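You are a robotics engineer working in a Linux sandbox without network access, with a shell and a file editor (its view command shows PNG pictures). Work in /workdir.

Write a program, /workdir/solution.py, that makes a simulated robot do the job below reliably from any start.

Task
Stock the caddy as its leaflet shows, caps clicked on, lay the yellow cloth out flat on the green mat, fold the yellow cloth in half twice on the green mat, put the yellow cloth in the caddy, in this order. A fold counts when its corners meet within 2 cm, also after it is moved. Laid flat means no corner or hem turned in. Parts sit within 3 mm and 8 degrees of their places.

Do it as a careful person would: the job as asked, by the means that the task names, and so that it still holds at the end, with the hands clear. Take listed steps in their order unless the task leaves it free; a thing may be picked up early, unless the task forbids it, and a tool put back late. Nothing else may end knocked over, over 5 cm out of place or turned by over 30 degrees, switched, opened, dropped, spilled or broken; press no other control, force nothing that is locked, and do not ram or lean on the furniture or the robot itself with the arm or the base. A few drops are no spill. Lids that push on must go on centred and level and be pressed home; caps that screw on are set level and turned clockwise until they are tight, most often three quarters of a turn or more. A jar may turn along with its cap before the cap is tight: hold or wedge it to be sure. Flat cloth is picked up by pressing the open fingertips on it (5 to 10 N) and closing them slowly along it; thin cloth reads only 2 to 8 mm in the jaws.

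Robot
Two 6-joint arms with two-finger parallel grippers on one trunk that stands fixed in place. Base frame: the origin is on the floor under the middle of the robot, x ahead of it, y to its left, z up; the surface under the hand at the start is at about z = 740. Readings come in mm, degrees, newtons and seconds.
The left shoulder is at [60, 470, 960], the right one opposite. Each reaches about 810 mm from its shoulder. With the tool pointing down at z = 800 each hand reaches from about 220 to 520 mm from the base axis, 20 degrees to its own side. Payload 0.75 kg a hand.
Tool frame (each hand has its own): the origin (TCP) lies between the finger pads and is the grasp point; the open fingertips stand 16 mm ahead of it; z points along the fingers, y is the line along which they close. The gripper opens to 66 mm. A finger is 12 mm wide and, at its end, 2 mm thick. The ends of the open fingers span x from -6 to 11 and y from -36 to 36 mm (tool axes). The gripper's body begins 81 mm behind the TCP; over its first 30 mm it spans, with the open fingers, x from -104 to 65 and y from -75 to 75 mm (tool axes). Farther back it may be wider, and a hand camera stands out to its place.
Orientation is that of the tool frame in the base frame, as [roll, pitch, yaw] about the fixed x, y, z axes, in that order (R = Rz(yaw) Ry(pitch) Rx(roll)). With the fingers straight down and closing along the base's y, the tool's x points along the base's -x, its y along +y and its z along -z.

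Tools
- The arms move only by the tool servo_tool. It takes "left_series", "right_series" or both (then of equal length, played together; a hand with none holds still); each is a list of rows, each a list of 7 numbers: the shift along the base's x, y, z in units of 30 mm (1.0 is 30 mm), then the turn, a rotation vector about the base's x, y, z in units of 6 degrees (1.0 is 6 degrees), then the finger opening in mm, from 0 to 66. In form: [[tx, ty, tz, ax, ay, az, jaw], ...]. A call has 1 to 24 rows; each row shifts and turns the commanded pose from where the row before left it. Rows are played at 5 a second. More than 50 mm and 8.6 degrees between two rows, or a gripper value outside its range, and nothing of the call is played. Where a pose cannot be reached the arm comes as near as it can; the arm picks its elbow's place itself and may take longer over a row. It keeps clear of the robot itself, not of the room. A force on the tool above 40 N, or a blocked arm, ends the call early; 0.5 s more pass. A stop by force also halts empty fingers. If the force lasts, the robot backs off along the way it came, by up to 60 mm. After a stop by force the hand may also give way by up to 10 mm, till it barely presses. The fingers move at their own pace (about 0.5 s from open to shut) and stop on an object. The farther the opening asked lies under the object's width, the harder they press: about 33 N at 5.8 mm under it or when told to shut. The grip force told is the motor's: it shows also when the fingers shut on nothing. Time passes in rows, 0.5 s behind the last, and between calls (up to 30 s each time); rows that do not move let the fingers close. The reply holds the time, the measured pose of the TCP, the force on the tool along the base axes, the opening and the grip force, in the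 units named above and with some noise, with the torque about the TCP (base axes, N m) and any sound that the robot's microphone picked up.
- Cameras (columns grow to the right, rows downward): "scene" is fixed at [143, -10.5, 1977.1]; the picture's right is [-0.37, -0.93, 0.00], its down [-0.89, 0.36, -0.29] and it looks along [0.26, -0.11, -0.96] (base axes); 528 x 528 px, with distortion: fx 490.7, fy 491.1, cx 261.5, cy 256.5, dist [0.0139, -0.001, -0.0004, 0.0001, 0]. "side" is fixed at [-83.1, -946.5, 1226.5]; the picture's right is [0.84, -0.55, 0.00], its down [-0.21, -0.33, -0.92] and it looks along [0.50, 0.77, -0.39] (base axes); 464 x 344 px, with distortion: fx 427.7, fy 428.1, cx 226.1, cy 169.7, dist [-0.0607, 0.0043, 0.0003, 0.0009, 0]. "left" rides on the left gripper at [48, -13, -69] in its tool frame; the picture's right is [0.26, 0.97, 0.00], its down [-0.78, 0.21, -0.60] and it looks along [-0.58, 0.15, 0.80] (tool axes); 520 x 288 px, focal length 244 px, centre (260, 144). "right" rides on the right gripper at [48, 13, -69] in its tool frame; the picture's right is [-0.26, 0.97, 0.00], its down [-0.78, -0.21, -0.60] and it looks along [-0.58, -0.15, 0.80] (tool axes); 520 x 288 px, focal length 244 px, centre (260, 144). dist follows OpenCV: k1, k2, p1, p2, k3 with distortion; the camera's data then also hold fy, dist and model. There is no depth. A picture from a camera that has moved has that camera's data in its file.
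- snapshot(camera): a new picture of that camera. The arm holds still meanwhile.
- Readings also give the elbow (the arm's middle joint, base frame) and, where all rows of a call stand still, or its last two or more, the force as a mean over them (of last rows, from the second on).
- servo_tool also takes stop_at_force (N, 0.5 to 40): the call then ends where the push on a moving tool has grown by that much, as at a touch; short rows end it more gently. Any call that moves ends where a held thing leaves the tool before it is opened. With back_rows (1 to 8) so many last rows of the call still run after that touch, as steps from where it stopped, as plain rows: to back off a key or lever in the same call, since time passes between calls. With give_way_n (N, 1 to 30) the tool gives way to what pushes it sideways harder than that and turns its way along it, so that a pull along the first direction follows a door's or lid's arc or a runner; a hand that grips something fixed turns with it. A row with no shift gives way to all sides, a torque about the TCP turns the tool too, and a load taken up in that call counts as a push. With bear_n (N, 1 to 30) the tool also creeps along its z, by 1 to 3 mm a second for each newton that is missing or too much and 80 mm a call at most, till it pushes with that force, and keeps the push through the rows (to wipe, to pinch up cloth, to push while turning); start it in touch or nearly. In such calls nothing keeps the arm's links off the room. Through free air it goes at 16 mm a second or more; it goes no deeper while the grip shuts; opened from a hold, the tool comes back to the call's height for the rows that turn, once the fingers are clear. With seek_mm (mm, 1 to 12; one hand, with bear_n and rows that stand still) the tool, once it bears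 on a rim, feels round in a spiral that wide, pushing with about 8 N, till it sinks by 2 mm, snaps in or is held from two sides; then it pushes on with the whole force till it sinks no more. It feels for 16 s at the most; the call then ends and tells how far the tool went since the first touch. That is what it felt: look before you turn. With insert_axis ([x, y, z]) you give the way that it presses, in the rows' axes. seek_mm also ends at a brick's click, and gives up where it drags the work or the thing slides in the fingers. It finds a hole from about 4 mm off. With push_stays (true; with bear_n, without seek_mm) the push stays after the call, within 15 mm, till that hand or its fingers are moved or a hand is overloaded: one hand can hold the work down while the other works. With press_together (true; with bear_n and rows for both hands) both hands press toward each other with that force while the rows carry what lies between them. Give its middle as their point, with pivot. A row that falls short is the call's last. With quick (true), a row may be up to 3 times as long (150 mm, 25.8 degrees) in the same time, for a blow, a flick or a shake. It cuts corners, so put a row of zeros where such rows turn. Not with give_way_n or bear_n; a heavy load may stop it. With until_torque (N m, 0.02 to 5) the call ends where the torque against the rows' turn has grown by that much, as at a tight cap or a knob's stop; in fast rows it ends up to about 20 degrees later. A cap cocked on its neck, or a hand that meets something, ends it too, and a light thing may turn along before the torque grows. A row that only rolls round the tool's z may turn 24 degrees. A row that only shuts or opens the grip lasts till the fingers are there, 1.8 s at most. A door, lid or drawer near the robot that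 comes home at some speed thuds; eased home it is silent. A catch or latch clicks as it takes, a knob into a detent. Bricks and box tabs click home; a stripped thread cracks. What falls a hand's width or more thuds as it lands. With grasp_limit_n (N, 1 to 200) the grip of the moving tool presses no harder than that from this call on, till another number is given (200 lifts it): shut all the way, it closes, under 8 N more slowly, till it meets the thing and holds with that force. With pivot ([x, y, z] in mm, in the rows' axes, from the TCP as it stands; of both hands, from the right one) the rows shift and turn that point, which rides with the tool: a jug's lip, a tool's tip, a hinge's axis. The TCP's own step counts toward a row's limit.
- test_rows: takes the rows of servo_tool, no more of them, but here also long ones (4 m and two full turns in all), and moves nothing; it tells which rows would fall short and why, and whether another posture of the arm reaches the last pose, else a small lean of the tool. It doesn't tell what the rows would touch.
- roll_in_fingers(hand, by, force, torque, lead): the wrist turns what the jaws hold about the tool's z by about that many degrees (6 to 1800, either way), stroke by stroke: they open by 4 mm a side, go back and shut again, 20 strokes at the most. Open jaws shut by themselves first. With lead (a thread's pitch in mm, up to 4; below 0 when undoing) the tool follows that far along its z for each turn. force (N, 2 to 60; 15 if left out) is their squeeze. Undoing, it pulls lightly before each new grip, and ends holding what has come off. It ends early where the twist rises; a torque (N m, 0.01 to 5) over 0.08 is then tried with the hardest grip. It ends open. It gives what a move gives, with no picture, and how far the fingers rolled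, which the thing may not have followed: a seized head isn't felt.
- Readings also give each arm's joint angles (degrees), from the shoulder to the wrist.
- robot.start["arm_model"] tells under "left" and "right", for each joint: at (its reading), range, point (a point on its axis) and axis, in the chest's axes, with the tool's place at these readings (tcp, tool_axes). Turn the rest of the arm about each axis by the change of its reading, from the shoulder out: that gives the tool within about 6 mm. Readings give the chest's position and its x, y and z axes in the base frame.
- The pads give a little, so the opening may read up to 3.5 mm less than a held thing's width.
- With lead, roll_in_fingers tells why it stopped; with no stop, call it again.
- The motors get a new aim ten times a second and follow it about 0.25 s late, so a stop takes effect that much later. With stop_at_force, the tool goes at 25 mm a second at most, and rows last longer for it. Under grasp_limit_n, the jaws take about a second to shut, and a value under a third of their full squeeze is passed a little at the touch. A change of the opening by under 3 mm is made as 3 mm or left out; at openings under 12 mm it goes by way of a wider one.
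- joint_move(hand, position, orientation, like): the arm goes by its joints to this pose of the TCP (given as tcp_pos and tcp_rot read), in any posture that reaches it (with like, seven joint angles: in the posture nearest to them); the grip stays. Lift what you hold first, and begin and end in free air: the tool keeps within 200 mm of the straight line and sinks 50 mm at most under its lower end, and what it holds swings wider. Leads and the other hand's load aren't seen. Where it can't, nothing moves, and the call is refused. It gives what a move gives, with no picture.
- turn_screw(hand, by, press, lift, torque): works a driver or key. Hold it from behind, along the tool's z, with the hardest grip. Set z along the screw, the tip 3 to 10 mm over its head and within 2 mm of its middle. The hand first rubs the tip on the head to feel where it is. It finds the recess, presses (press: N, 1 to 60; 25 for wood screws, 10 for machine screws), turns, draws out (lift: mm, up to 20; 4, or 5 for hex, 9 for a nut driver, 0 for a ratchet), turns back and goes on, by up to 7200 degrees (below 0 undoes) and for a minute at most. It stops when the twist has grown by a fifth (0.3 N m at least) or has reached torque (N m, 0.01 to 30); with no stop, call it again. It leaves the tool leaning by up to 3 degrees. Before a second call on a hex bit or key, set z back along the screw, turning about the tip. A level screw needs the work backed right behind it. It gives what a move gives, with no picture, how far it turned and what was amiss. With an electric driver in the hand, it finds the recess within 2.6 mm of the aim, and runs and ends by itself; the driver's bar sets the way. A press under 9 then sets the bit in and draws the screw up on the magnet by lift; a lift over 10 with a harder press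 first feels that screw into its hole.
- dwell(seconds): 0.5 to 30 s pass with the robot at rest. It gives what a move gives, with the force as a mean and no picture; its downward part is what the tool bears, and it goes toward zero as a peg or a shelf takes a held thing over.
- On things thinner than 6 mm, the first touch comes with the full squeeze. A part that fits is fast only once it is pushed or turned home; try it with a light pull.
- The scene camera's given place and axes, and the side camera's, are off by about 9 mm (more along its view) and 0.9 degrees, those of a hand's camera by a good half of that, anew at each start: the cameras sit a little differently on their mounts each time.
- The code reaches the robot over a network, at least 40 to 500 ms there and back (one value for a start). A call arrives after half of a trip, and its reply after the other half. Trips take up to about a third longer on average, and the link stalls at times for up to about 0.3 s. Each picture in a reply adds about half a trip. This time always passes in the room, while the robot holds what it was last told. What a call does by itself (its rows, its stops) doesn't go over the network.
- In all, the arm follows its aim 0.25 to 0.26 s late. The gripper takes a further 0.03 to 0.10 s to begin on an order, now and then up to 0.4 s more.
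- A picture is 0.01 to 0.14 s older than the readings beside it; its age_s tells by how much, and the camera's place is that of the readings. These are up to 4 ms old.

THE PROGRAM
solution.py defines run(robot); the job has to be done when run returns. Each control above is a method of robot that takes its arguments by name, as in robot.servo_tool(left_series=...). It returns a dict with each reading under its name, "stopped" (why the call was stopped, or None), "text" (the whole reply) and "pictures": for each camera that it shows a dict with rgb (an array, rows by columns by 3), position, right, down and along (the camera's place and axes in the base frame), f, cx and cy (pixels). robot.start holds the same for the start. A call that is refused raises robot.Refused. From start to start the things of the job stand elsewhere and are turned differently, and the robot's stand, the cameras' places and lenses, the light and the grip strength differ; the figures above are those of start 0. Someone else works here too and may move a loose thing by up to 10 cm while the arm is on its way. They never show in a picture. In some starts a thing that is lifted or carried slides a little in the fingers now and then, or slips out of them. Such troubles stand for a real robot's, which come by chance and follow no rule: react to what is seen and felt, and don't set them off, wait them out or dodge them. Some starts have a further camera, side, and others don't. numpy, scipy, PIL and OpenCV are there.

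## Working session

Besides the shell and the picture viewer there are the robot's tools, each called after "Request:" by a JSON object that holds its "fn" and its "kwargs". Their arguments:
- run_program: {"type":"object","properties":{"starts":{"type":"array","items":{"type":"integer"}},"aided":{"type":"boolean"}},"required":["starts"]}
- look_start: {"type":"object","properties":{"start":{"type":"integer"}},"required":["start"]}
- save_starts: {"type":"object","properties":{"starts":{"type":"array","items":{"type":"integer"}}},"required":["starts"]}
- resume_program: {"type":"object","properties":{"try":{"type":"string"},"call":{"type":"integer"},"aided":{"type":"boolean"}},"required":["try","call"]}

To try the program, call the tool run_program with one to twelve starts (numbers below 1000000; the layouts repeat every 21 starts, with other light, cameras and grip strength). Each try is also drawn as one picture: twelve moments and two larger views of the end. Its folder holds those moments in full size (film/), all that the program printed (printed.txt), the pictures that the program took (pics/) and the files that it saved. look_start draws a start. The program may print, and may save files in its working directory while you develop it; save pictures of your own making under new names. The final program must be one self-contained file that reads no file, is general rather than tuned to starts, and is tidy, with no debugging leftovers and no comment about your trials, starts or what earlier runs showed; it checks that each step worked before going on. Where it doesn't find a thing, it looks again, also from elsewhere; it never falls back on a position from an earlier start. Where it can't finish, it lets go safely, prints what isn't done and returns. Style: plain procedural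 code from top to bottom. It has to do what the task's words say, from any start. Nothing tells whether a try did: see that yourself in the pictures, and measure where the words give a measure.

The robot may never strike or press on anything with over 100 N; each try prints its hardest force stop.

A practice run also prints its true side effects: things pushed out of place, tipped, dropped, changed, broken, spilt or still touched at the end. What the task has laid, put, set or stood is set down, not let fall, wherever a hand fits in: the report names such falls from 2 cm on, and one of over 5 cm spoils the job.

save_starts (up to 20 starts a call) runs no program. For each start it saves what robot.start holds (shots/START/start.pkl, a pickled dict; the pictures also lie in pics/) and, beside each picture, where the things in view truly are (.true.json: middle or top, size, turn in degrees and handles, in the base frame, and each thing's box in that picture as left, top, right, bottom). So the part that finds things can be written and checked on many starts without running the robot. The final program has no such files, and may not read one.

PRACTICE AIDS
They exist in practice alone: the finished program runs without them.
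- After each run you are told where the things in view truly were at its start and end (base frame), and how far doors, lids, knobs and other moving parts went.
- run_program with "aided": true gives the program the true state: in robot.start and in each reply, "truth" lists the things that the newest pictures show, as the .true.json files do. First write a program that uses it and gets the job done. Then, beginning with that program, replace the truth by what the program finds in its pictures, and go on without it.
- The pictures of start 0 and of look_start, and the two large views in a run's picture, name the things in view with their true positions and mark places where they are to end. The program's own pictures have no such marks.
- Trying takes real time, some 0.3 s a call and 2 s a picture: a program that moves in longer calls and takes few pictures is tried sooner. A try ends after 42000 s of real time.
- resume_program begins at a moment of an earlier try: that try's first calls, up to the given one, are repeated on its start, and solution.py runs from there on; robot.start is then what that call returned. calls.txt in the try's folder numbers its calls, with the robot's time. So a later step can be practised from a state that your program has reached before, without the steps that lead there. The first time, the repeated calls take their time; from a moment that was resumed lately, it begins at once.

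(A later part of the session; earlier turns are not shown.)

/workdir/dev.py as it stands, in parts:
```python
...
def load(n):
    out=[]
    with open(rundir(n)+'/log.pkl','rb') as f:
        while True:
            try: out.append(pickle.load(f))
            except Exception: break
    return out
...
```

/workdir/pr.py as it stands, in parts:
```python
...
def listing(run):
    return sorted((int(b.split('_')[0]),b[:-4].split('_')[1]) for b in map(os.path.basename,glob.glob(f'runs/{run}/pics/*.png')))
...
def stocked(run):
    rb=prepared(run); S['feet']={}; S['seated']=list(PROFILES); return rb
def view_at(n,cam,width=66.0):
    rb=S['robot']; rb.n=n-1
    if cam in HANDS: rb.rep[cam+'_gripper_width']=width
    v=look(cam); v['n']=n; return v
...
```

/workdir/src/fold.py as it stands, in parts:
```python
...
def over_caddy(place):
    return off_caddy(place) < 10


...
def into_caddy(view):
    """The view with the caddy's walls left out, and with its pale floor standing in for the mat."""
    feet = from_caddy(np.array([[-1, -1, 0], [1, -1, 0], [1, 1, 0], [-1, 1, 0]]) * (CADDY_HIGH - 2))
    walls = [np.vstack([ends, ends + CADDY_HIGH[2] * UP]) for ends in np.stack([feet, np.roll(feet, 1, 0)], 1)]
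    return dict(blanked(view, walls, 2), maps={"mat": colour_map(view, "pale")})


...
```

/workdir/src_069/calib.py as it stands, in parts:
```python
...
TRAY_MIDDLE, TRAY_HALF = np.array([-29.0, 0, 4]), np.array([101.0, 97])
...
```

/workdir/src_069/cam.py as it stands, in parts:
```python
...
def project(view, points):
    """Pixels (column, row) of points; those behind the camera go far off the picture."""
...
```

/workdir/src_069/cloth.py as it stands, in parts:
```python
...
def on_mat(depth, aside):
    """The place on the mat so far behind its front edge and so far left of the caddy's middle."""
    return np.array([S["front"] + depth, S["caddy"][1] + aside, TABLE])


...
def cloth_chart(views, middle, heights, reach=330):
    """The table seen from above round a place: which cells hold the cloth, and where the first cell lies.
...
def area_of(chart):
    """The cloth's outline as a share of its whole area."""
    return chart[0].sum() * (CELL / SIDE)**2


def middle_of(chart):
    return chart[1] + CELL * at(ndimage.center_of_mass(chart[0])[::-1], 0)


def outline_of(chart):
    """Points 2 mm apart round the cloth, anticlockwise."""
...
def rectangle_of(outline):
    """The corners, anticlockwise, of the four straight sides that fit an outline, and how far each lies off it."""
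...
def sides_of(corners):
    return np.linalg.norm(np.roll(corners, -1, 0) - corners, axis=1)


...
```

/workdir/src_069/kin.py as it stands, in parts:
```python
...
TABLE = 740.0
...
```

```bash
cd /workdir && sed -n 88,262p src/fold.py
```

```text
    if not touch_down(poses, 6):
        return False
    close_on_cloth(poses)
    for hand, pose in poses.items():
        if not holds(hand):
            let_go([hand], PINCH_OPENING + 8, 5)
            pinch({hand: pose}, 8)
    return all(holds(hand) for hand in poses)


def trail_out(hand):
    """Lifts the cloth by the tip that one hand holds and trails it out on the mat beside the caddy. True if it did."""
    tip, R = tip_of(hand), tool_pose(hand)[1]
    start = on_mat(112, max(165, -80 - S["caddy"][1]))
    if hand == "left":
        path = [place for place, _ in trail(start + 352 * towards(81), towards(81), 320)]
    else:
        path = [start + [60, 85, 220], start + [30, 135, 35]]
    poses = [carried(hand, place, tool_frame(radial(hand, place), 0)) for place in path]
    if not (go(hand, carried(hand, tip + 70 * UP, R), carried(hand, at(tip, TABLE + 220), R), *poses, step=32) and holds(hand)):
        return False
    S["held"] = [tip_of(hand)]
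    let_go([hand])
    return True


def laying_way(direction, half):
    """The stations that lay the cloth out along a direction, within reach and clear of the stocked caddy, or None.

    They end with a short step back, lest the strip of cloth beyond the pinches be dragged under."""
    for aside in int(max(281, 146 + half)) + np.arange(0, 40, 8):
        end = on_mat(305 if direction[0] > 0 else 80, aside)
        path = [place for place, _ in trail(end, direction, 250)[:4]] + [
            end - back * direction + height * UP for back, height in ((45, 56), (0, 45), (10, 18), (14, 5))]
        way = [line_poses(place, 0, half) for place in path]
        p, R = way[-1]["right"]
        if R[2, 2] < -0.68 and clearance(GRIPPER @ R.T + p) > 11:
            return way
    return None


def undo_pinches(direction):
    """Opens the fingers while they press on the cloth and move on, which draws the pinched pleats flat again."""
    follow({hand: [shifted(tool_pose(hand), (TABLE + 2 - tip_of(hand)[2]) * UP)] for hand in HANDS})
    press(HANDS, 3)
    follow({hand: [shifted(tool_pose(hand), 36 * direction)] for hand in HANDS},
           step=10, jaws=dict.fromkeys(HANDS, PINCH_OPENING), rest=1, push=-3 * UP)
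    lift_off(HANDS)


def lay_out(middle, turn_over):
    """Lifts the cloth with both hands and lays it out, the held edge last. True if it was laid.

    Unless the cloth is turned over by this, the way that edge went is noted for smoothing it."""
    line, yaw, half = held_line()
    far, shift, stations = (line - middle) @ towards(yaw) > 0, on_mat(175, 285) - line, []
    for share in np.linspace(0, 1, 6):
        frames = {hand: blend(tool_pose(hand), (line, LEVEL_HOLD[hand]), share)[1] for hand in HANDS}
        stations.append(line_poses(line + share * shift + (60 + 270 * share**0.5) * UP, yaw * (1 - share), half, frames))
    if not carry(stations):
        return False
    stretch()
    half = held_line()[2]
    away = bool(far != turn_over and half < SIDE / 2 and laying_way(towards(0), half))
    direction, same_side_up = towards(0 if away else 180), away == far
    way = laying_way(direction, half)
    dbg("  lay", direction[0].round(), "same" if same_side_up else "over", "asked over" if turn_over else "")
    if not (way and carry(way if same_side_up else way[:-1], 26) and all(holds(hand) for hand in HANDS)):
        return False
    S["held"] = [tip_of(hand) for hand in HANDS]
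    if same_side_up:
        undo_pinches(direction)
        S["laid"] = direction
    else:
        let_go(HANDS)
    return True


def smooth(corners, direction):
    """Draws the cloth against a direction by the two corners on that side, which pulls out the hem opposite."""
    pair = sorted(sorted(corners, key=lambda corner: corner @ direction)[:2], key=lambda corner: -corner[1])
    across, strokes = unit(pair[0] - pair[1]), {}
    length = 55 if direction[0] < 0 else np.clip(corners[:, 0].min() - S["front"], 20, 55)
    for (hand, side), corner in zip(LEFTWARD.items(), pair):
        start = corner + 24 * direction - 22 * side * across
        strokes[hand] = start, start - length * direction + 10 * side * across
    slide(strokes)


def corner_tips(outline, corners):
    """The outline's points that stick out farthest towards the corners, and how far each falls short of the others."""
    tips = outline[np.argmax(outline @ (corners - corners.mean(0)).T, 0)]
    spans = np.linalg.norm(tips[:, None] - tips, axis=2).sum(1)
    return tips, np.maximum((np.median(spans) - spans) / 1.7, np.linalg.norm(corners - tips, axis=1))


def blunt_end(outline, corner, middle):
    """The outline's point nearest to where a corner should be, and the direction from there into the cloth."""
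    edge = outline[np.linalg.norm(outline - corner, axis=1).argmin()]
    return edge, unit(edge - corner + 10 * unit(middle - corner))


def rub_corner(outline, corner, middle):
    """Rubs a blunt corner inwards, which rolls out what is tucked under it, and then outwards."""
    edge, inward = blunt_end(outline, corner, middle)
    stroke = [edge + by * inward for by in (11, 2 * np.linalg.norm(edge - corner) + 28, 2)]
    dbg("  rub", corner.round(), np.linalg.norm(edge - corner).round(), edge.round())
    slide({min(HANDS, key=lambda hand: stance(hand, stroke, radial(hand, edge))): stroke}, 4)


def iron_corner(outline, corner, middle):
    """Brushes a curled corner outwards and presses it flat, with a fingertip on either side of its crease."""
    edge, inward = blunt_end(outline, corner, middle)
    gap = np.linalg.norm(edge - corner)
    crease = corner + max(gap, 12) * inward
    run_up, height = (2 * gap + 6, 5) if gap > 9 else (20, 10)
    (cost, lean), azimuth, hand = min(
        (np.add(stance(hand, [crease, crease + run_up * inward], heading(inward) + side + by), [abs(by) / 3, 0]).tolist(),
         heading(inward) + side + by, hand) for hand in HANDS for side in (-90, 90) for by in (0, -20, 20, -42, 42))
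    pose = tip_pose(crease, azimuth, lean)
    dbg("  iron", hand, round(cost), lean, round(azimuth), corner.round(), round(gap, 1))
    if cost < 110 and hover({hand: shifted(pose, run_up * inward)}, 9):
        if (go(hand, *[shifted(pose, run_up * inward + z * UP) for z in (30, height)], step=26)
                and go(hand, shifted(pose, 3.5 * UP), shifted(pose, UP), step=8)):
            press([hand], 8)
        lift_off([hand])
        swing({hand: PARKED[hand]}, OPEN)


def lift_and_lay(views, middle, chart, one_handed, turn_over):
    """Takes the cloth by a hem, or else by one tip, and lays it down more open, keeping off the places held last."""
    poses = not one_handed and best_pair(chart, 12 if area_of(chart) > 0.56 else 16) or best_tip(chart)
    dbg("  grips", [(h, (p + R @ FINGERTIP).round()[:2], round(heading(np.cross(R[:, 1], UP)))) for h, (p, R) in poses.items()])
    swing({hand: PARKED[hand] for hand in HANDS if hand not in poses})
    S["laid"] = None
    if not hover(poses, PINCH_OPENING):
        S["held"] += [pose[0] for pose in poses.values()]
    elif has_moved(views, middle, poses):
        S["held"] = []
    elif not take_tips(poses):
        S["held"] += [pose[0] for hand, pose in poses.items() if not holds(hand)]
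        let_go(poses)
    elif not (lay_out(middle, turn_over) if len(poses) == 2 else trail_out(*poses)):
        dbg("fold: dropped", [reading(h, "gripper_width") for h in HANDS])
        set_down(poses)
        S["held"] = []


def out_of_square(corners):
    return abs(np.linalg.norm(corners[0] - corners[2]) - np.linalg.norm(corners[1] - corners[3]))


def over_caddy(place):
    return off_caddy(place) < 10


def take_out_of_caddy(middle, attempt):
    """Pinches the cloth where it lies in the caddy, at another place with each attempt, and puts it back on the mat."""
    place = to_caddy(middle) + 60 * towards(90 + 137 * attempt)
    place = from_caddy(TRAY_MIDDLE + np.clip(place - TRAY_MIDDLE, -45, 45) * [1, 1, 0]) + 8 * UP
    poses = {"right": tip_pose(place, S["caddy"][2], 10)}
    swing({"left": PARKED["left"]})
    if hover(poses, OPEN) and pinch(poses, 10):
        go("right", shifted(tool_pose("right"), 230 * UP))
        trail_out("right")
    set_down(poses)
    S["held"] = []


def spread_cloth():
    """Lays the cloth out flat. Returns its corners, with the views that show them.

    The cloth keeps its creases. A corner that is creased under comes open only once the cloth lies the other way up."""
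    S["laid"], done, misses, near_misses = None, [], 0, 0
    for attempt in range(300):
```

```bash
cd /workdir && cat offl.py && sed -n 262,275p src/fold.py && cat t130.py | head -50
```

```text
# offline helpers: load the source modules without a robot
from dev import *
import os
def dbg(*a):
    if not QUIET: print(*a)
QUIET=True
for m in ('kin','cam','motion','calib','survey','parts','stock','cloth','fold','main'):
    if os.path.exists(f'/workdir/src/{m}.py'): exec(open(f'/workdir/src/{m}.py').read())
class FakeRobot:
    Refused=RuntimeError
    def __init__(s,start): s.start=start
    def snapshot(s,camera): return {'pictures':{camera:s.pic}}
def view_of(p):
    S['reading']=p['read'];S['robot'].pic=p
    v=look(p['cam']);v['n']=p['n'];v['truth']=p.get('truth');return v
def fresh(run):
    L=load(run);begin(FakeRobot(L[0][3]));return L
def dots(im,px,c=(255,0,255),r=1):
    for u in np.reshape(px,(-1,2)):
        if abs(u).max()<2000: cv2.circle(im,(int(u[0]*16),int(u[1]*16)),int(r*16),c,-1,cv2.LINE_AA,4)
    return im
def views_of(run,cams=None,a=0,b=1e9):
    L=fresh(run);st=[]
    with open(run+'/state.pkl','rb') as f:
        while True:
            try: st.append(pickle.load(f))
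            except EOFError: break
    rb=S['robot'];S.update(st[-1][1][0]);S['robot']=rb;S.setdefault('aside',{})
    return [view_of(p) for p in pics(run,cams) if a<=p['n']<=b and p['read'] is not None],st[-1][1][1]

def on_plane(view, pixels, z):
    d = rays(view, pixels)
    return view["t"] + d * (z - view["t"][2]) / np.minimum(d[..., 2:], -1e-3)

def rays(view, pixels):
    seen = (np.asarray(pixels, float) - view["centre"]) / view["f"]
    xy = seen
    for _ in range(4):
        r2 = (xy**2).sum(-1, keepdims=True)
        xy = seen / (1 + view["k"][0] * r2 + view["k"][1] * r2**2)
    d = np.concatenate([xy, np.ones_like(xy[..., :1])], -1) @ view["R"].T
    return d / np.linalg.norm(d, axis=-1, keepdims=True)


    for attempt in range(300):
        views, middle = find_cloth()
        chart = cloth_chart(views, middle, FLAT)
        area, outline = area_of(chart), outline_of(chart)
        corners, flaw = rectangle_of(outline)
        tips, gaps = corner_tips(outline, corners)
        strokes, ironed, gap = done.count("smooth"), done.count("iron"), gaps.max()
        shortfall, allowance = SIDE - sides_of(corners).min(), max(leeway(), np.interp(near_misses, (0, 10, 40), (0, 1, 2)))
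        slack = allowance + 2 * bool(ironed)
        report("see %d" % attempt); dbg("  area", round(area, 2), "flaw", round(flaw, 1), sides_of(corners).round(), sides_of(tips).min().round(), gaps.round())
        placed = np.abs(middle - on_mat(185, 300)).max() < 75 and to_caddy(corners)[:, 1].min() > CADDY_HIGH[1] + 8
        square = placed and shortfall < 9 + slack and out_of_square(corners) < 20 + allowance
        sharp = max(flaw, gap) < 7.5 + allowance
        flat = square and sharp and sides_of(tips).min() > SIDE - 11 - slack
from t125 import *
def lag2(v,W,thr=0.06,op=9):
    corners=v['corners']; view=v['view']
    i, steps = np.argmax(corners @ towards(45)), np.arange(-W, 20.0)
    corner, axes = corners[i] + 12 * UP, [unit(corners[i] - corners[i - k]) for k in (1, 3)]
    pixels = project(view, corner + steps[:, None, None] * axes[0] + steps[:, None] * axes[1])
    cloth = sample(v['cloth'], pixels) > 0.4
    shade = np.log(ndimage.gaussian_filter(sample(view["rgb"][..., :2].mean(2), pixels), 0.8) + 5)
    plain = ndimage.binary_opening(cloth & (ndimage.grey_closing(shade, 9) - shade < thr), np.ones((op, op)))
    L=largest_patch(plain)
    top, all_layers = np.argwhere(L), np.argwhere(cloth)
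    tip = top[top.sum(1).argmax()]
    im=np.dstack([sample(view['rgb'][...,c],pixels) for c in range(3)]).astype(np.uint8).copy(); im[L&~ndimage.binary_erosion(L)]=(0,0,255)
    return np.linalg.norm(all_layers[(all_layers > tip - 25).all(1)].max(0) - tip), L.sum()/cloth.sum(), im
if __name__=='__main__':
  T=[]
  for key in (('caddy','A'),('caddy','B'),('mat','B')):
    for v in V:
        if (v['where'],v['k'])==key:
            r=[lag2(v,W) for W in (55,75,95,120)]
            print(key,v['run'][9:],v['cyc'],'3D %.0f'%sp(v['true'],3),[round(x[0]) for x in r],[round(float(x[1]),2) for x in r])
            if key[1]=='A': T.append(cv2.resize(r[2][2],None,fx=2.5,fy=2.5))
  T+=[T[0]*0]*(-len(T)%6); cv2.imwrite('v/c.png',np.vstack([np.hstack(T[i:i+6]) for i in range(0,len(T),6)])[...,::-1])
```

```bash
cd /workdir && cat > t131.py <<'EOF'
# groups of find_cloth views in an unaided run: geometry of the folds
from pr import *
def groups(run):
    L=listing(run); out=[]
    for i,(n,c) in enumerate(L[:-2]):
        if c=='scene' and n>0 and [x[1] for x in L[i+1:i+3]]==['left','right'] and L[i+2][0]-n<=8:
            g=L[i:i+3]; out.append(g)
    return out
if __name__=='__main__':
  for k in sys.argv[1:]:
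    run='069_start'+k; rb=stocked(run); res=[]
    for g in groups(run):
        if g[0][0]<200: continue
        views=[view_at(n,c) for n,c in g]
        ch=cloth_chart(views,on_mat(250,270),(10,),520); a=area_of(ch)
        if a<0.05: continue
        mid=middle_of(ch); folds=0 if a>0.62 else 1 if a>0.35 else 2; h=2+4*folds
        if over_caddy(mid): views,h=[into_caddy(v) for v in views],h+TRAY_MIDDLE[2]
        ch=cloth_chart(views,mid,(h,)); o=outline_of(ch)
        try: c,f=rectangle_of(o)
        except Exception: continue
        res.append(dict(g=g,area=area_of(ch),corners=c,flaw=f,mid=mid,h=h))
        if f<40: print(k,g[0][0],'area %.2f flaw %.0f'%(area_of(ch),f),sides_of(c).round(),c[:,:2].round().astype(int).tolist(),flush=True)
    pickle.dump(res,open(f'v/groups_{run}.pkl','wb'))
EOF
(timeout 560 python3 t131.py 128 131 132 135 > v/t131a.txt 2>&1 &) ; timeout 560 python3 t131.py 133 137 138 127 129 130 134 > v/t131b.txt 2>&1; sleep 5; wc -l v/t131?.txt; tail -3 v/t131a.txt
```

```text
  168 v/t131a.txt
  162 v/t131b.txt
  330 total
135 757 area 0.52 flaw 6 [149. 300. 146. 303.] [[279, -35], [428, -34], [428, 266], [282, 268]]
135 786 area 0.28 flaw 10 [155. 156. 147. 157.] [[277, 124], [432, 122], [425, 278], [278, 281]]
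135 819 area 0.26 flaw 8 [147. 152. 150. 151.] [[373, -326], [518, -348], [536, -197], [388, -175]]
```

```bash
cd /workdir && cat v/t131a.txt v/t131b.txt | awk '$4<0.6 && $6<37' | cut -c1-120 | awk '{a=$4; if ((a>0.46&&a<0.56)||(a>0.22&&a<0.33)) print}'
```

```text
128 467 area 0.24 flaw 16 [209. 121. 183.  99.] [[447, 0], [627, -106], [645, 13], [480, 94]]
128 507 area 0.31 flaw 23 [132. 269. 127. 181.] [[326, 88], [456, 70], [433, 338], [327, 268]]
128 706 area 0.53 flaw 6 [150. 300. 149. 301.] [[281, -34], [431, -32], [430, 268], [281, 268]]
128 733 area 0.27 flaw 13 [154. 155. 148. 157.] [[278, 129], [432, 128], [428, 283], [280, 286]]
128 738 area 0.27 flaw 13 [154. 155. 147. 156.] [[278, 130], [432, 128], [428, 283], [281, 286]]
128 1039 area 0.52 flaw 9 [151. 304. 144. 301.] [[274, -34], [425, -38], [431, 265], [287, 267]]
128 1044 area 0.52 flaw 10 [150. 304. 143. 301.] [[274, -34], [425, -39], [431, 265], [287, 267]]
128 1139 area 0.51 flaw 6 [142. 302. 145. 301.] [[284, -34], [425, -37], [432, 265], [287, 267]]
128 1166 area 0.27 flaw 6 [150. 155. 145. 153.] [[281, 125], [431, 119], [431, 274], [287, 278]]
128 1197 area 0.25 flaw 6 [149. 136. 142. 154.] [[394, -299], [542, -302], [553, -166], [412, -146]]
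131 278 area 0.27 flaw 18 [227. 150. 188.  94.] [[405, -2], [603, -112], [613, 37], [432, 88]]
131 299 area 0.28 flaw 21 [145. 206. 118. 182.] [[356, 109], [497, 143], [432, 338], [324, 289]]
131 714 area 0.49 flaw 7 [146. 297. 136. 296.] [[303, -26], [449, -24], [437, 273], [301, 270]]
131 719 area 0.49 flaw 7 [146. 297. 136. 297.] [[303, -27], [449, -24], [437, 273], [301, 270]]
131 940 area 0.50 flaw 4 [147. 296. 140. 299.] [[298, -27], [445, -24], [440, 272], [300, 272]]
131 967 area 0.26 flaw 8 [149. 152. 144. 152.] [[296, 132], [444, 131], [437, 282], [293, 284]]
131 998 area 0.25 flaw 6 [147. 141. 142. 153.] [[393, -354], [539, -370], [560, -231], [420, -203]]
132 336 area 0.29 flaw 24 [214. 154. 194. 107.] [[405, 65], [581, -58], [622, 91], [443, 166]]
132 463 area 0.53 flaw 4 [151. 298. 151. 300.] [[287, -33], [437, -28], [432, 270], [281, 266]]
132 470 area 0.53 flaw 4 [151. 298. 151. 299.] [[287, -33], [438, -28], [432, 270], [281, 266]]
132 490 area 0.49 flaw 21 [143. 290. 150. 290.] [[290, -25], [432, -21], [434, 269], [284, 265]]
132 495 area 0.49 flaw 20 [143. 291. 150. 290.] [[290, -24], [432, -22], [434, 269], [284, 265]]
132 623 area 0.51 flaw 5 [147. 296. 148. 300.] [[290, -31], [437, -25], [433, 271], [285, 268]]
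132 650 area 0.32 flaw 15 [171. 209. 140. 156.] [[290, 110], [455, 66], [423, 273], [283, 266]]
132 655 area 0.32 flaw 15 [171. 209. 141. 155.] [[290, 111], [455, 66], [423, 273], [283, 266]]
132 698 area 0.30 flaw 28 [130. 293.  70. 288.] [[288, -114], [417, -101], [335, 181], [266, 173]]
132 771 area 0.48 flaw 30 [249. 277. 231. 119.] [[360, -12], [577, -135], [602, 141], [374, 107]]
132 985 area 0.50 flaw 5 [143. 299. 146. 296.] [[296, -34], [439, -28], [434, 270], [288, 263]]
132 1013 area 0.27 flaw 8 [151. 154. 156. 151.] [[287, 117], [439, 120], [437, 274], [280, 269]]
132 1044 area 0.27 flaw 11 [147. 155. 158. 145.] [[413, -341], [559, -325], [543, -172], [388, -197]]
132 1054 area 0.27 flaw 10 [147. 154. 157. 145.] [[413, -341], [559, -325], [544, -172], [389, -198]]
132 1668 area 0.50 flaw 25 [216. 274. 140. 252.] [[369, -157], [577, -96], [460, 152], [334, 92]]
132 1766 area 0.52 flaw 6 [149. 296. 147. 299.] [[292, -31], [441, -28], [433, 269], [286, 268]]
132 1793 area 0.27 flaw 10 [157. 160. 147. 148.] [[284, 130], [441, 129], [427, 288], [280, 279]]
132 1798 area 0.28 flaw 10 [158. 159. 147. 150.] [[283, 128], [441, 130], [427, 288], [280, 278]]
132 2011 area 0.52 flaw 13 [152. 306. 147. 297.] [[301, -30], [453, -28], [433, 278], [287, 266]]
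132 2016 area 0.53 flaw 12 [152. 306. 147. 297.] [[301, -31], [453, -27], [433, 278], [287, 266]]
132 2148 area 0.23 flaw 34 [198. 129. 141. 156.] [[475, -146], [659, -219], [665, -90], [550, -10]]
132 2165 area 0.23 flaw 32 [195. 128. 141. 156.] [[477, -147], [659, -217], [666, -89], [550, -9]]
132 2182 area 0.23 flaw 32 [195. 128. 140. 154.] [[478, -146], [659, -217], [667, -89], [551, -11]]
132 2320 area 0.52 flaw 18 [167. 249. 203. 256.] [[313, -93], [477, -119], [479, 130], [278, 161]]
135 272 area 0.29 flaw 25 [222. 154. 192. 105.] [[394, -95], [597, -186], [600, -32], [412, 9]]
135 522 area 0.52 flaw 6 [148. 299. 147. 301.] [[285, -35], [433, -30], [426, 269], [279, 266]]
135 551 area 0.28 flaw 7 [155. 157. 147. 157.] [[279, 124], [434, 126], [423, 283], [276, 281]]
135 558 area 0.28 flaw 8 [154. 157. 147. 157.] [[280, 125], [434, 127], [423, 283], [276, 281]]
135 757 area 0.52 flaw 6 [149. 300. 146. 303.] [[279, -35], [428, -34], [428, 266], [282, 268]]
135 786 area 0.28 flaw 10 [155. 156. 147. 157.] [[277, 124], [432, 122], [425, 278], [278, 281]]
135 819 area 0.26 flaw 8 [147. 152. 150. 151.] [[373, -326], [518, -348], [536, -197], [388, -175]]
133 333 area 0.30 flaw 36 [161. 195. 135. 201.] [[478, -136], [606, -39], [495, 121], [386, 42]]
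133 457 area 0.52 flaw 4 [151. 299. 146. 300.] [[285, -31], [435, -28], [428, 270], [282, 269]]
133 752 area 0.51 flaw 6 [148. 300. 144. 301.] [[287, -29], [436, -31], [430, 269], [286, 272]]
133 779 area 0.27 flaw 6 [155. 160. 147. 146.] [[280, 124], [434, 122], [426, 282], [280, 270]]
133 789 area 0.27 flaw 6 [155. 161. 146. 146.] [[280, 124], [435, 121], [426, 282], [280, 270]]
133 922 area 0.52 flaw 6 [149. 298. 150. 300.] [[285, -34], [433, -31], [435, 268], [285, 266]]
133 949 area 0.27 flaw 15 [155. 153. 149. 149.] [[281, 127], [436, 121], [432, 274], [283, 275]]
133 954 area 0.27 flaw 15 [155. 153. 149. 149.] [[281, 127], [436, 121], [432, 274], [283, 275]]
133 1294 area 0.52 flaw 5 [149. 299. 147. 299.] [[290, -31], [439, -28], [431, 271], [284, 268]]
133 1302 area 0.52 flaw 5 [149. 299. 147. 299.] [[290, -31], [439, -28], [431, 270], [284, 268]]
133 1329 area 0.27 flaw 8 [153. 152. 148. 152.] [[283, 126], [436, 128], [425, 279], [278, 279]]
133 1360 area 0.26 flaw 5 [149. 148. 144. 148.] [[394, -344], [543, -353], [550, -205], [406, -196]]
137 398 area 0.50 flaw 18 [275. 308. 255.  74.] [[354, 132], [573, -35], [591, 273], [345, 205]]
137 547 area 0.52 flaw 12 [150. 296. 150. 301.] [[277, -25], [427, -26], [431, 269], [281, 276]]
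137 552 area 0.52 flaw 12 [150. 295. 150. 301.] [[277, -25], [427, -26], [431, 269], [281, 277]]
137 647 area 0.52 flaw 6 [149. 299. 148. 299.] [[277, -25], [425, -28], [432, 271], [284, 274]]
137 674 area 0.27 flaw 8 [152. 155. 149. 156.] [[279, 134], [431, 130], [430, 285], [281, 290]]
137 679 area 0.27 flaw 7 [153. 154. 149. 155.] [[279, 134], [431, 131], [429, 286], [281, 290]]
137 1181 area 0.53 flaw 7 [149. 299. 151. 300.] [[277, -27], [425, -30], [432, 270], [281, 273]]
137 1208 area 0.27 flaw 5 [153. 153. 147. 154.] [[277, 131], [430, 130], [427, 284], [280, 285]]
137 1239 area 0.26 flaw 4 [147. 146. 145. 150.] [[389, -246], [536, -252], [543, -106], [399, -96]]
138 688 area 0.51 flaw 5 [146. 297. 147. 301.] [[280, -37], [426, -32], [424, 265], [277, 264]]
138 715 area 0.27 flaw 8 [156. 165. 144. 143.] [[273, 123], [429, 113], [422, 278], [279, 266]]
138 720 area 0.27 flaw 7 [156. 165. 144. 142.] [[273, 123], [429, 113], [422, 278], [279, 266]]
138 982 area 0.30 flaw 36 [131. 219. 136. 203.] [[313, 96], [444, 88], [421, 305], [285, 297]]
138 1089 area 0.52 flaw 6 [150. 299. 148. 300.] [[278, -35], [428, -31], [427, 269], [279, 265]]
138 1116 area 0.27 flaw 8 [156. 150. 150. 154.] [[275, 126], [432, 125], [426, 275], [276, 280]]
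138 1147 area 0.26 flaw 6 [152. 141. 148. 152.] [[389, -338], [541, -344], [551, -203], [404, -186]]
127 298 area 0.27 flaw 24 [213. 146. 188. 114.] [[412, -67], [617, -125], [592, 19], [405, 47]]
127 318 area 0.24 flaw 30 [126. 175. 115. 188.] [[360, 129], [486, 143], [441, 312], [326, 313]]
127 405 area 0.52 flaw 5 [150. 299. 146. 300.] [[273, -40], [423, -37], [417, 262], [271, 260]]
127 432 area 0.27 flaw 8 [153. 150. 149. 156.] [[269, 120], [422, 119], [414, 269], [266, 276]]
127 464 area 0.26 flaw 6 [148. 144. 145. 153.] [[382, -335], [530, -342], [541, -199], [397, -182]]
129 315 area 0.28 flaw 24 [220. 162. 172. 108.] [[475, -9], [672, -107], [654, 54], [488, 98]]
129 541 area 0.51 flaw 7 [148. 296. 144. 302.] [[336, -17], [485, -13], [481, 283], [336, 285]]
129 568 area 0.27 flaw 8 [152. 154. 144. 153.] [[333, 140], [485, 142], [477, 296], [332, 293]]
129 600 area 0.26 flaw 6 [147. 149. 148. 152.] [[438, -329], [584, -346], [602, -198], [456, -178]]
130 282 area 0.24 flaw 33 [194. 125. 169. 124.] [[421, -33], [608, -88], [615, 36], [453, 87]]
130 329 area 0.55 flaw 25 [118. 298. 206. 298.] [[285, -101], [395, -145], [490, 137], [293, 197]]
130 408 area 0.52 flaw 5 [149. 298. 148. 302.] [[277, -39], [427, -36], [427, 262], [279, 262]]
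130 420 area 0.52 flaw 5 [149. 297. 148. 301.] [[277, -39], [427, -35], [427, 262], [279, 262]]
130 447 area 0.27 flaw 7 [155. 154. 149. 154.] [[275, 124], [430, 121], [426, 275], [276, 278]]
130 479 area 0.26 flaw 7 [149. 147. 148. 150.] [[393, -331], [542, -341], [550, -194], [402, -182]]
134 331 area 0.25 flaw 15 [134. 177.  99. 223.] [[482, -104], [537, 18], [409, 141], [341, 68]]
134 353 area 0.55 flaw 32 [155. 234. 221. 296.] [[291, 36], [424, -44], [541, 159], [385, 316]]
134 430 area 0.51 flaw 5 [145. 298. 144. 299.] [[280, -31], [425, -28], [423, 270], [279, 269]]
134 459 area 0.26 flaw 5 [148. 152. 141. 150.] [[280, 126], [428, 126], [417, 278], [277, 276]]
134 493 area 0.26 flaw 6 [148. 151. 146. 153.] [[390, -325], [536, -344], [549, -194], [404, -173]]
```

```bash
cd /workdir && cat > t132.py <<'EOF'
from t131 import *
def rect(view,mid,h,half,scale):
    s=np.arange(-half,half,1/scale)
    P=np.dstack([*np.meshgrid(mid[1]-s,mid[0]-s)[::-1],np.full((len(s),len(s)),TABLE+h)])
    return cv2.remap(view['rgb'],project(view,P).astype(np.float32),None,cv2.INTER_CUBIC)
half=int(sys.argv[1]); T=[]
for a in sys.argv[2:]:
    k,n=a.split(':'); run='069_start'+k; stocked(run)
    r=next(r for r in pickle.load(open(f'v/groups_{run}.pkl','rb')) if r['g'][0][0]==int(n))
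    views=[view_at(n,c) for n,c in r['g']]
    for v in views[1:]:
        im=rect(v,r['mid'],r['h'],half,200/half).copy(); cv2.putText(im,a+v['name'][0],(4,16),0,0.6,(255,0,255),2); T.append(im[:400,:400])
T+=[T[0]*0]*(-len(T)%4); cv2.imwrite('v/c.png',np.vstack([np.hstack(T[i:i+4]) for i in range(0,len(T),4)])[...,::-1])
EOF
python3 t132.py 105 128:738 132:1798 133:954 135:558 137:679 138:720
```

```text
(no output)
```

View /workdir/v/c.png

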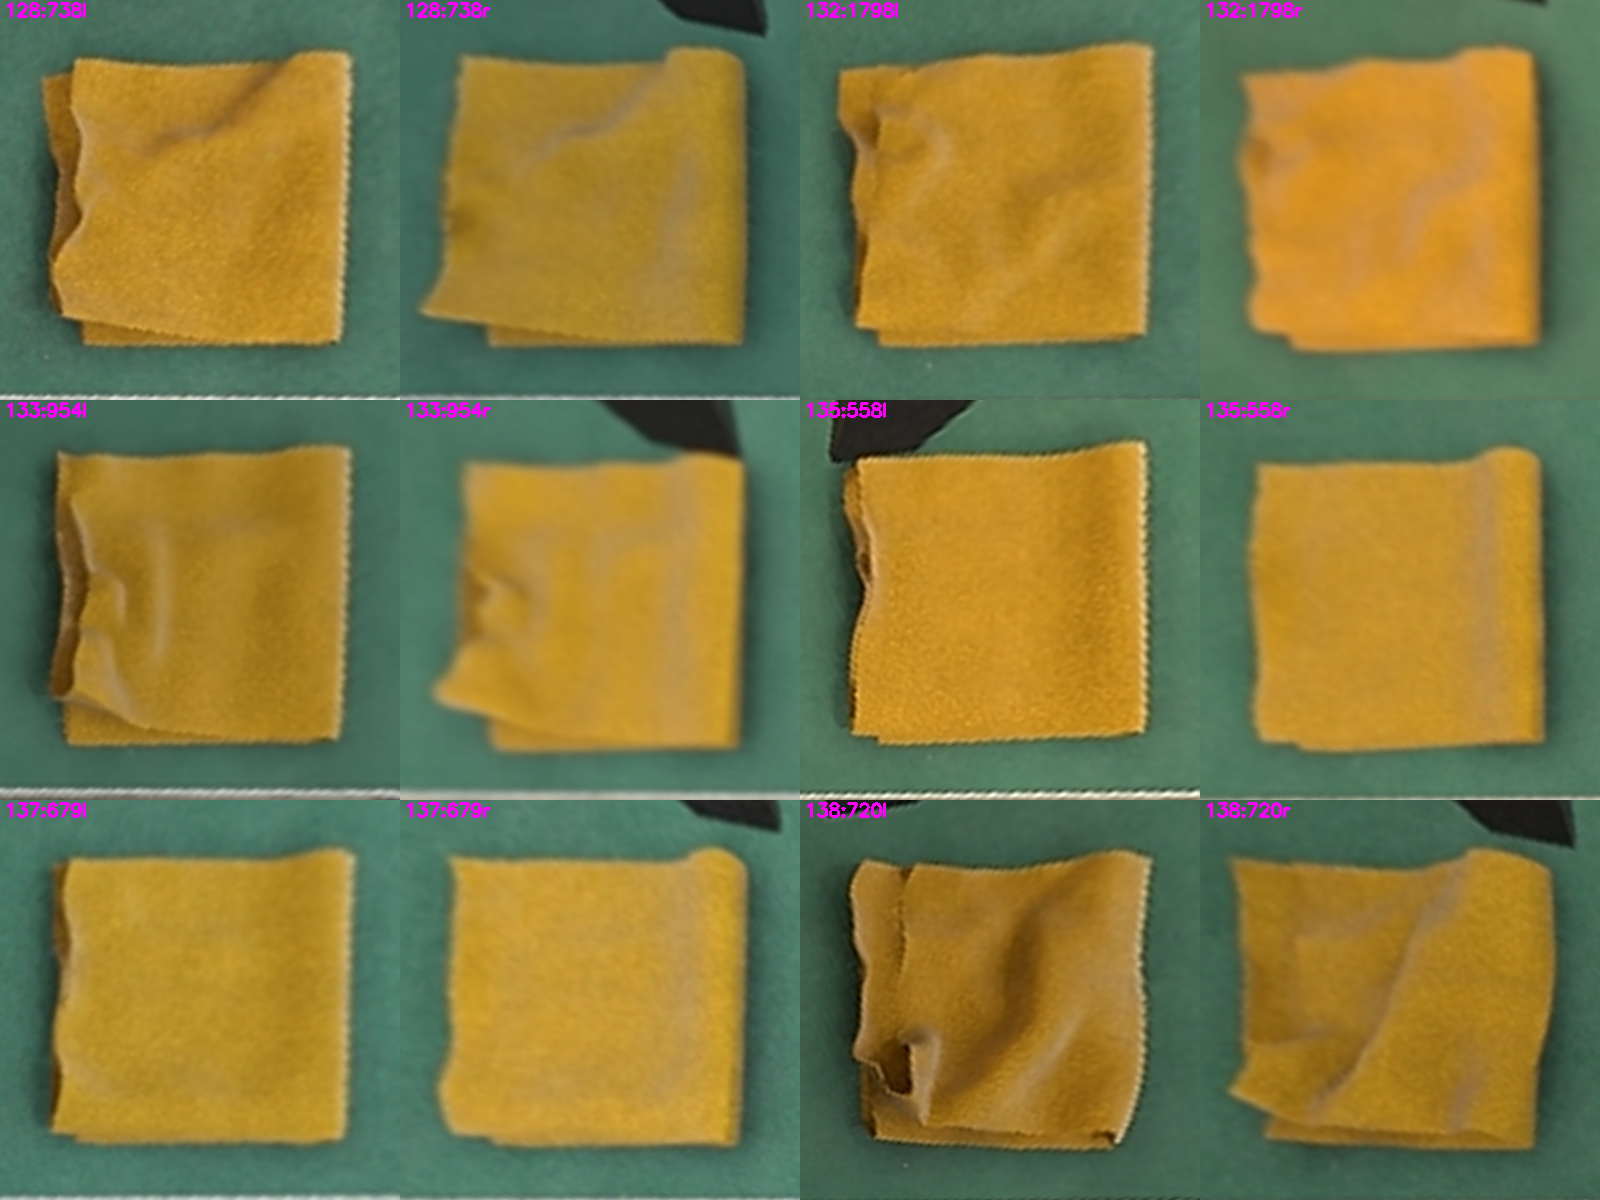

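```bash
cd /workdir && cat t126.py; python3 t126.py 2>&1 | head -90; ls runs | cut -c1-3 | sort | uniq -c | tail -22 | tr '\n' ' '
```

```text
from t123 import *
for pat in ('050','053','054','062','068'):
    A=[]
    for c in cycles('runs/'+pat+'*'):
        if 'FOLD2' in c and 'open' in c and abs(c['FOLD2']-c['FOLD2'][0]).max()<40:
            A.append([c[t]-c[t][0] if t in c else np.full((4,3),np.nan) for t in ('open','FOLD2','caddy')]+[c['FOLD1']-[0,0,c['FOLD1'][:,2].min()],c['flat']-[0,0,741]])
            print(pat,c['run'][9:].ljust(3),'flat z',A[-1][4][:,2],'f1 z',A[-1][3][:,2],'open z',A[-1][0][1:,2],'y',A[-1][0][1:,1],'FOLD2 z',A[-1][1][1:,2],'y',A[-1][1][1:,1])
    M=np.nanmean(A,0); print(pat,len(A),'MEAN open',M[0][1:].round(1).tolist(),'FOLD2',M[1][1:].round(1).tolist(),'caddy',M[2][1:].round(1).tolist())
050 1   flat z [1. 2. 0. 0.] f1 z [0. 3. 4. 0.] open z [2. 2. 8.] y [ 9. 25. 20.] FOLD2 z [1. 2. 7.] y [ 9. 24. 20.]
050 10  flat z [11. 21.  3.  0.] f1 z [ 0. 26.  5.  0.] open z [1. 0. 5.] y [ 2. 11.  8.] FOLD2 z [1. 0. 5.] y [ 2. 11. 11.]
050 11  flat z [0. 0. 0. 4.] f1 z [0. 1. 1. 0.] open z [2. 6. 9.] y [ 4. 21. 15.] FOLD2 z [2. 6. 9.] y [ 4. 21. 16.]
050 15  flat z [0. 0. 0. 0.] f1 z [0. 2. 3. 0.] open z [ 2.  3. 12.] y [ 1. 25. 15.] FOLD2 z [ 2.  2. 12.] y [ 1. 24. 16.]
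050 17  flat z [ 0. 10.  0.  0.] f1 z [ 0. 10.  2.  6.] open z [10. 18.  6.] y [-2. 27. -2.] FOLD2 z [5. 5. 5.] y [ 2. 30. -1.]
050 19  flat z [12.  0. 18.  0.] f1 z [ 0.  2. 17.  6.] open z [1. 0. 9.] y [ 2. 20.  9.] FOLD2 z [1. 0. 7.] y [ 2. 21. 11.]
050 2   flat z [0. 0. 0. 0.] f1 z [0. 1. 8. 7.] open z [1. 7. 6.] y [-8. 14.  5.] FOLD2 z [1. 7. 6.] y [-6. 16.  7.]
050 3   flat z [12.  0.  8.  0.] f1 z [ 0.  8. 13. 10.] open z [10.  8.  8.] y [0. 5. 3.] FOLD2 z [6. 6. 4.] y [1. 5. 5.]
050 5   flat z [8. 0. 0. 4.] f1 z [0. 3. 1. 0.] open z [ 2.  6. 11.] y [-30.  12.   7.] FOLD2 z [1. 5. 5.] y [-30.  12.   7.]
050 6   flat z [0. 8. 1. 0.] f1 z [ 1. 10.  3.  0.] open z [ 2.  7. 10.] y [-1. 18. 13.] FOLD2 z [2. 2. 7.] y [-1. 18. 15.]
050 7   flat z [0. 0. 0. 0.] f1 z [1. 2. 1. 0.] open z [ 1. 11. 13.] y [ 1. 11. 10.] FOLD2 z [ 1. 10. 10.] y [ 0. 11. 10.]
050 9   flat z [1. 0. 0. 0.] f1 z [0. 1. 1. 0.] open z [ 1. 12. 18.] y [-4. 15.  9.] FOLD2 z [1. 3. 5.] y [-4. 15. 10.]
050 12 MEAN open [[-0.9, -2.2, 2.9], [-2.7, 17.0, 6.7], [-3.7, 9.3, 9.6]] FOLD2 [[-0.6, -1.7, 2.0], [-2.2, 17.3, 4.0], [-3.3, 10.6, 6.8]] caddy [[-1.0, -0.2, 2.8], [-2.0, 7.2, 6.3], [-0.7, -3.5, 7.8]]
053 43  flat z [ 0.  6. 10.  4.] f1 z [ 3.  4. 14.  0.] open z [ 2. -2. -2.] y [ 2. -3.  6.] FOLD2 z [ 2. -1. -2.] y [ 2. -4.  8.]
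053 46  flat z [0. 4. 3. 5.] f1 z [0. 2. 4. 1.] open z [ 1.  1. 12.] y [ 2. 13.  5.] FOLD2 z [ 1.  2. 10.] y [ 2. 13.  5.]
053 47  flat z [ 0. 10.  6.  0.] f1 z [ 0. 11.  4.  3.] open z [4. 5. 4.] y [ 1.  4. -4.] FOLD2 z [2. 3. 4.] y [ 1.  4. -4.]
053 48  flat z [0. 0. 9. 0.] f1 z [ 0.  2. 11.  1.] open z [2. 1. 9.] y [1. 6. 3.] FOLD2 z [1. 0. 5.] y [1. 6. 3.]
053 49  flat z [8. 0. 0. 0.] f1 z [0. 0. 1. 0.] open z [ 0.  8. 14.] y [-4.  6. -6.] FOLD2 z [ 0.  7. 11.] y [-3.  8. -1.]
053 50  flat z [0. 0. 0. 0.] f1 z [0. 1. 1. 0.] open z [ 1. 13. 10.] y [-2.  4.  4.] FOLD2 z [ 1. 13.  8.] y [-2.  4.  3.]
053 54  flat z [ 0.  0. 12.  0.] f1 z [ 0.  1. 13.  4.] open z [ 1.  4. 20.] y [ 3. 10.  4.] FOLD2 z [1. 1. 4.] y [ 4. 14.  5.]
053 56  flat z [2. 1. 2. 0.] f1 z [2. 3. 3. 0.] open z [-1.  0.  9.] y [7. 7. 0.] FOLD2 z [1. 1. 3.] y [8. 8. 2.]
053 57  flat z [0. 0. 0. 1.] f1 z [7. 4. 1. 0.] open z [-1. 10.  9.] y [16. 23. 15.] FOLD2 z [-1.  7.  7.] y [16. 25. 19.]
053 58  flat z [3. 7. 0. 1.] f1 z [ 0. 11.  2.  0.] open z [10. 12. 20.] y [ 1. 16.  4.] FOLD2 z [ 7.  7. 17.] y [ 0. 16.  4.]
053 61  flat z [ 0. 17.  0.  1.] f1 z [ 0. 23.  2.  0.] open z [ 8.  3. 13.] y [-5. 23.  2.] FOLD2 z [7. 2. 7.] y [-4. 23.  3.]
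053 61  flat z [0. 0. 0. 0.] f1 z [10.  7.  1.  0.] open z [-4. 18. 12.] y [11. 19. 13.] FOLD2 z [-2.  9.  7.] y [13. 23. 15.]
053 12 MEAN open [[4.8, 2.8, 1.9], [-0.5, 10.7, 6.1], [0.2, 3.8, 10.8]] FOLD2 [[4.4, 3.2, 1.7], [0.5, 11.7, 4.2], [-1.5, 5.2, 6.8]] caddy [[4.3, 4.9, 1.7], [1.5, 6.0, 5.6], [1.7, -2.1, 7.7]]
054 42  flat z [4. 9. 0. 0.] f1 z [0. 8. 2. 0.] open z [3. 7. 8.] y [11. 21. 16.] FOLD2 z [3. 7. 8.] y [11. 21. 16.]
054 65  flat z [6. 9. 0. 8.] f1 z [ 0. 12.  7.  3.] open z [ 1.  4. 14.] y [12.  5. 15.] FOLD2 z [ 1.  4. 14.] y [12.  5. 15.]
054 69  flat z [0. 8. 0. 0.] f1 z [ 4. 14.  0.  4.] open z [3. 4. 3.] y [-7. 16.  4.] FOLD2 z [3. 4. 3.] y [-7. 16.  4.]
054 79  flat z [ 1.  9.  1. 11.] f1 z [ 0. 12.  2.  0.] open z [11. 17. 10.] y [-12.  17.  -7.] FOLD2 z [11. 17. 10.] y [-12.  17.  -7.]
054 80  flat z [0. 0. 0. 0.] f1 z [1. 1. 1. 0.] open z [ 0. 16. 11.] y [-3. 11. -2.] FOLD2 z [ 0. 16. 11.] y [-3. 11. -2.]
054 83  flat z [0. 0. 0. 0.] f1 z [3. 1. 0. 0.] open z [-2.  1.  3.] y [12. 25. 23.] FOLD2 z [-2.  1.  3.] y [12. 25. 23.]
054 6 MEAN open [[4.5, 2.2, 2.7], [-5.2, 15.8, 8.2], [-1.5, 8.2, 8.2]] FOLD2 [[4.5, 2.2, 2.7], [-5.2, 15.8, 8.2], [-1.5, 8.2, 8.2]] caddy [[3.0, 1.0, 4.0], [-3.8, 8.8, 6.3], [2.0, -3.5, 8.7]]
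062 101 flat z [0. 7. 0. 6.] f1 z [ 0. 10.  2.  0.] open z [ 9. 14. 19.] y [-5. 15.  8.] FOLD2 z [ 9. 14. 19.] y [-5. 15.  8.]
062 102 flat z [0. 6. 5. 1.] f1 z [0. 5. 6. 0.] open z [0. 5. 7.] y [-15.   0. -34.] FOLD2 z [0. 5. 7.] y [-15.   0. -34.]
062 84  flat z [0. 0. 3. 0.] f1 z [11.  6.  4.  0.] open z [-1.  3.  5.] y [-1. 16. -1.] FOLD2 z [-1.  3.  5.] y [-1. 16. -1.]
062 85  flat z [ 1.  0.  0. 10.] f1 z [0. 1. 4. 0.] open z [ 1.  3. 13.] y [-1.  5. -4.] FOLD2 z [ 1.  3. 13.] y [-1.  5. -4.]
062 87  flat z [0. 5. 1. 2.] f1 z [2. 4. 2. 0.] open z [2. 2. 5.] y [ 4. 10.  7.] FOLD2 z [2. 2. 5.] y [ 4. 10.  7.]
062 89  flat z [ 7. 10.  0.  2.] f1 z [ 0. 13.  2.  0.] open z [ 7. 12. 13.] y [0. 5. 2.] FOLD2 z [ 7. 12. 13.] y [0. 5. 2.]
062 93  flat z [4. 8. 1. 0.] f1 z [ 0. 11.  5.  0.] open z [ 4. 14. 23.] y [-3.  6. -1.] FOLD2 z [ 4. 14. 23.] y [-3.  6. -1.]
062 95  flat z [0. 0. 2. 0.] f1 z [0. 2. 4. 2.] open z [2. 3. 5.] y [ 2. 22. 13.] FOLD2 z [2. 3. 5.] y [ 2. 22. 13.]
062 96  flat z [0. 0. 0. 0.] f1 z [0. 3. 1. 0.] open z [2. 5. 6.] y [-3. 12.  5.] FOLD2 z [2. 5. 6.] y [-3. 12.  5.]
062 97  flat z [0. 8. 6. 1.] f1 z [ 0. 10.  7.  0.] open z [ 8.  6. 13.] y [-5.  6.  0.] FOLD2 z [ 8.  6. 13.] y [-5.  6.  0.]
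062 98  flat z [ 5. 11.  0.  0.] f1 z [ 0. 16.  2.  0.] open z [ 6. 16. 25.] y [12. 19.  5.] FOLD2 z [ 6. 16. 25.] y [12. 19.  5.]
062 11 MEAN open [[4.6, -1.4, 3.6], [3.3, 10.5, 7.5], [-0.2, 0.0, 12.2]] FOLD2 [[4.6, -1.4, 3.6], [3.3, 10.5, 7.5], [-0.2, 0.0, 12.2]] caddy [[1.5, -0.7, 3.7], [1.2, 4.5, 6.6], [-0.5, -5.8, 9.2]]
068 115 flat z [2. 8. 4. 0.] f1 z [ 0.  9. 10.  7.] open z [1. 4. 3.] y [-2. 17.  2.] FOLD2 z [1. 4. 3.] y [-2. 17.  2.]
068 116 flat z [0. 7. 0. 7.] f1 z [2. 8. 2. 0.] open z [ 6.  9. 21.] y [ -2.   1. -11.] FOLD2 z [ 6.  9. 21.] y [ -2.   1. -11.]
068 117 flat z [1. 5. 0. 0.] f1 z [0. 6. 1. 0.] open z [ 4. 10.  8.] y [-1. 10.  0.] FOLD2 z [ 4. 10.  8.] y [-1. 10.  0.]
068 117 flat z [0. 2. 0. 0.] f1 z [1. 2. 0. 2.] open z [ 1. 21.  5.] y [-12. -12. -33.] FOLD2 z [ 1. 21.  5.] y [-12. -12. -33.]
068 118 flat z [0. 0. 0. 8.] f1 z [3. 4. 1. 0.] open z [ 1.  6. 18.] y [ -3.   7. -10.] FOLD2 z [ 1.  6. 18.] y [ -3.   7. -10.]
068 119 flat z [0. 0. 0. 2.] f1 z [2. 4. 3. 0.] open z [ 1. 10. 11.] y [ -3.   9. -11.] FOLD2 z [ 1. 10. 11.] y [ -3.   9. -11.]
068 119 flat z [0. 0. 0. 4.] f1 z [4. 4. 2. 0.] open z [ 0. 18. 16.] y [-6.  6. -7.] FOLD2 z [ 0. 18. 16.] y [-6.  6. -7.]
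068 119 flat z [3. 0. 0. 0.] f1 z [0. 0. 2. 1.] open z [ 0. 10. 11.] y [  5.   1. -22.] FOLD2 z [ 0. 10. 11.] y [  5.   1. -22.]
068 120 flat z [0. 7. 3. 0.] f1 z [ 1. 12.  3.  0.] open z [ 0.  4. 14.] y [-4.  5. -6.] FOLD2 z [ 0.  4. 14.] y [-4.  5. -6.]
068 120 flat z [0. 0. 0. 0.] f1 z [0. 1. 1. 0.] open z [ 2.  6. 21.] y [ 0.  8. -6.] FOLD2 z [ 2.  6. 21.] y [ 0.  8. -6.]
068 121 flat z [5. 0. 0. 0.] f1 z [0. 2. 2. 2.] open z [2. 6. 6.] y [ 4.  7. -4.] FOLD2 z [2. 6. 6.] y [ 4.  7. -4.]
068 122 flat z [9. 0. 0. 0.] f1 z [0. 5. 1. 0.] open z [ 2. 14. 26.] y [ 6. 10. -4.] FOLD2 z [ 2. 14. 26.] y [ 6. 10. -4.]
068 122 flat z [7. 7. 9. 0.] f1 z [ 0. 11. 14.  6.] open z [ 1.  3. 12.] y [4. 1. 2.] FOLD2 z [ 1.  3. 12.] y [4. 1. 2.]
068 123 flat z [1. 0. 0. 0.] f1 z [0. 0. 1. 0.] open z [0. 7. 7.] y [-2.  3. -6.] FOLD2 z [0. 7. 7.] y [-2.  3. -6.]
068 123 flat z [ 0.  3.  0. 10.] f1 z [0. 2. 5. 3.] open z [ 3. 28. 21.] y [ -6.  -8. -27.] FOLD2 z [ 3. 28. 21.] y [ -6.  -8. -27.]
068 124 flat z [0. 0. 7. 0.] f1 z [3. 1. 7. 0.] open z [0. 2. 8.] y [-9. 21.  2.] FOLD2 z [0. 2. 8.] y [-9. 21.  2.]
068 124 flat z [0. 0. 0. 0.] f1 z [0. 1. 1. 0.] open z [ 2. 12. 10.] y [ 0.  9. -1.] FOLD2 z [ 2. 12. 10.] y [ 0.  9. -1.]
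068 125 flat z [0. 0. 1. 4.] f1 z [0. 0. 5. 0.] open z [1. 2. 5.] y [-2.  8.  2.] FOLD2 z [1. 2. 5.] y [-2.  8.  2.]
068 125 flat z [ 0.  2. 10.  7.] f1 z [ 4.  5. 12.  0.] open z [ 1.  2. 13.] y [-3.  7. -9.] FOLD2 z [ 1.  2. 13.] y [-3.  7. -9.]
068 126 flat z [3. 0. 0. 0.] f1 z [ 0.  2. 12. 14.] open z [ 2. 16. 13.] y [-4.  3. -1.] FOLD2 z [ 2. 16. 13.] y [-4.  3. -1.]
068 20 MEAN open [[3.6, -2.0, 1.5], [1.0, 5.6, 9.5], [-1.2, -7.5, 12.4]] FOLD2 [[3.6, -2.0, 1.5], [1.0, 5.6, 9.5], [-1.2, -7.5, 12.4]] caddy [[1.8, 0.6, 1.9], [0.5, 3.3, 8.8], [-0.7, -10.3, 13.1]]
      1 048       1 049      12 050       1 051       1 052      12 053      12 054       1 055       1 056       1 057       1 058       1 059       1 060       1 061      12 062      12 066      12 067      12 068      12 069       1 070       1 071       1 072 
```

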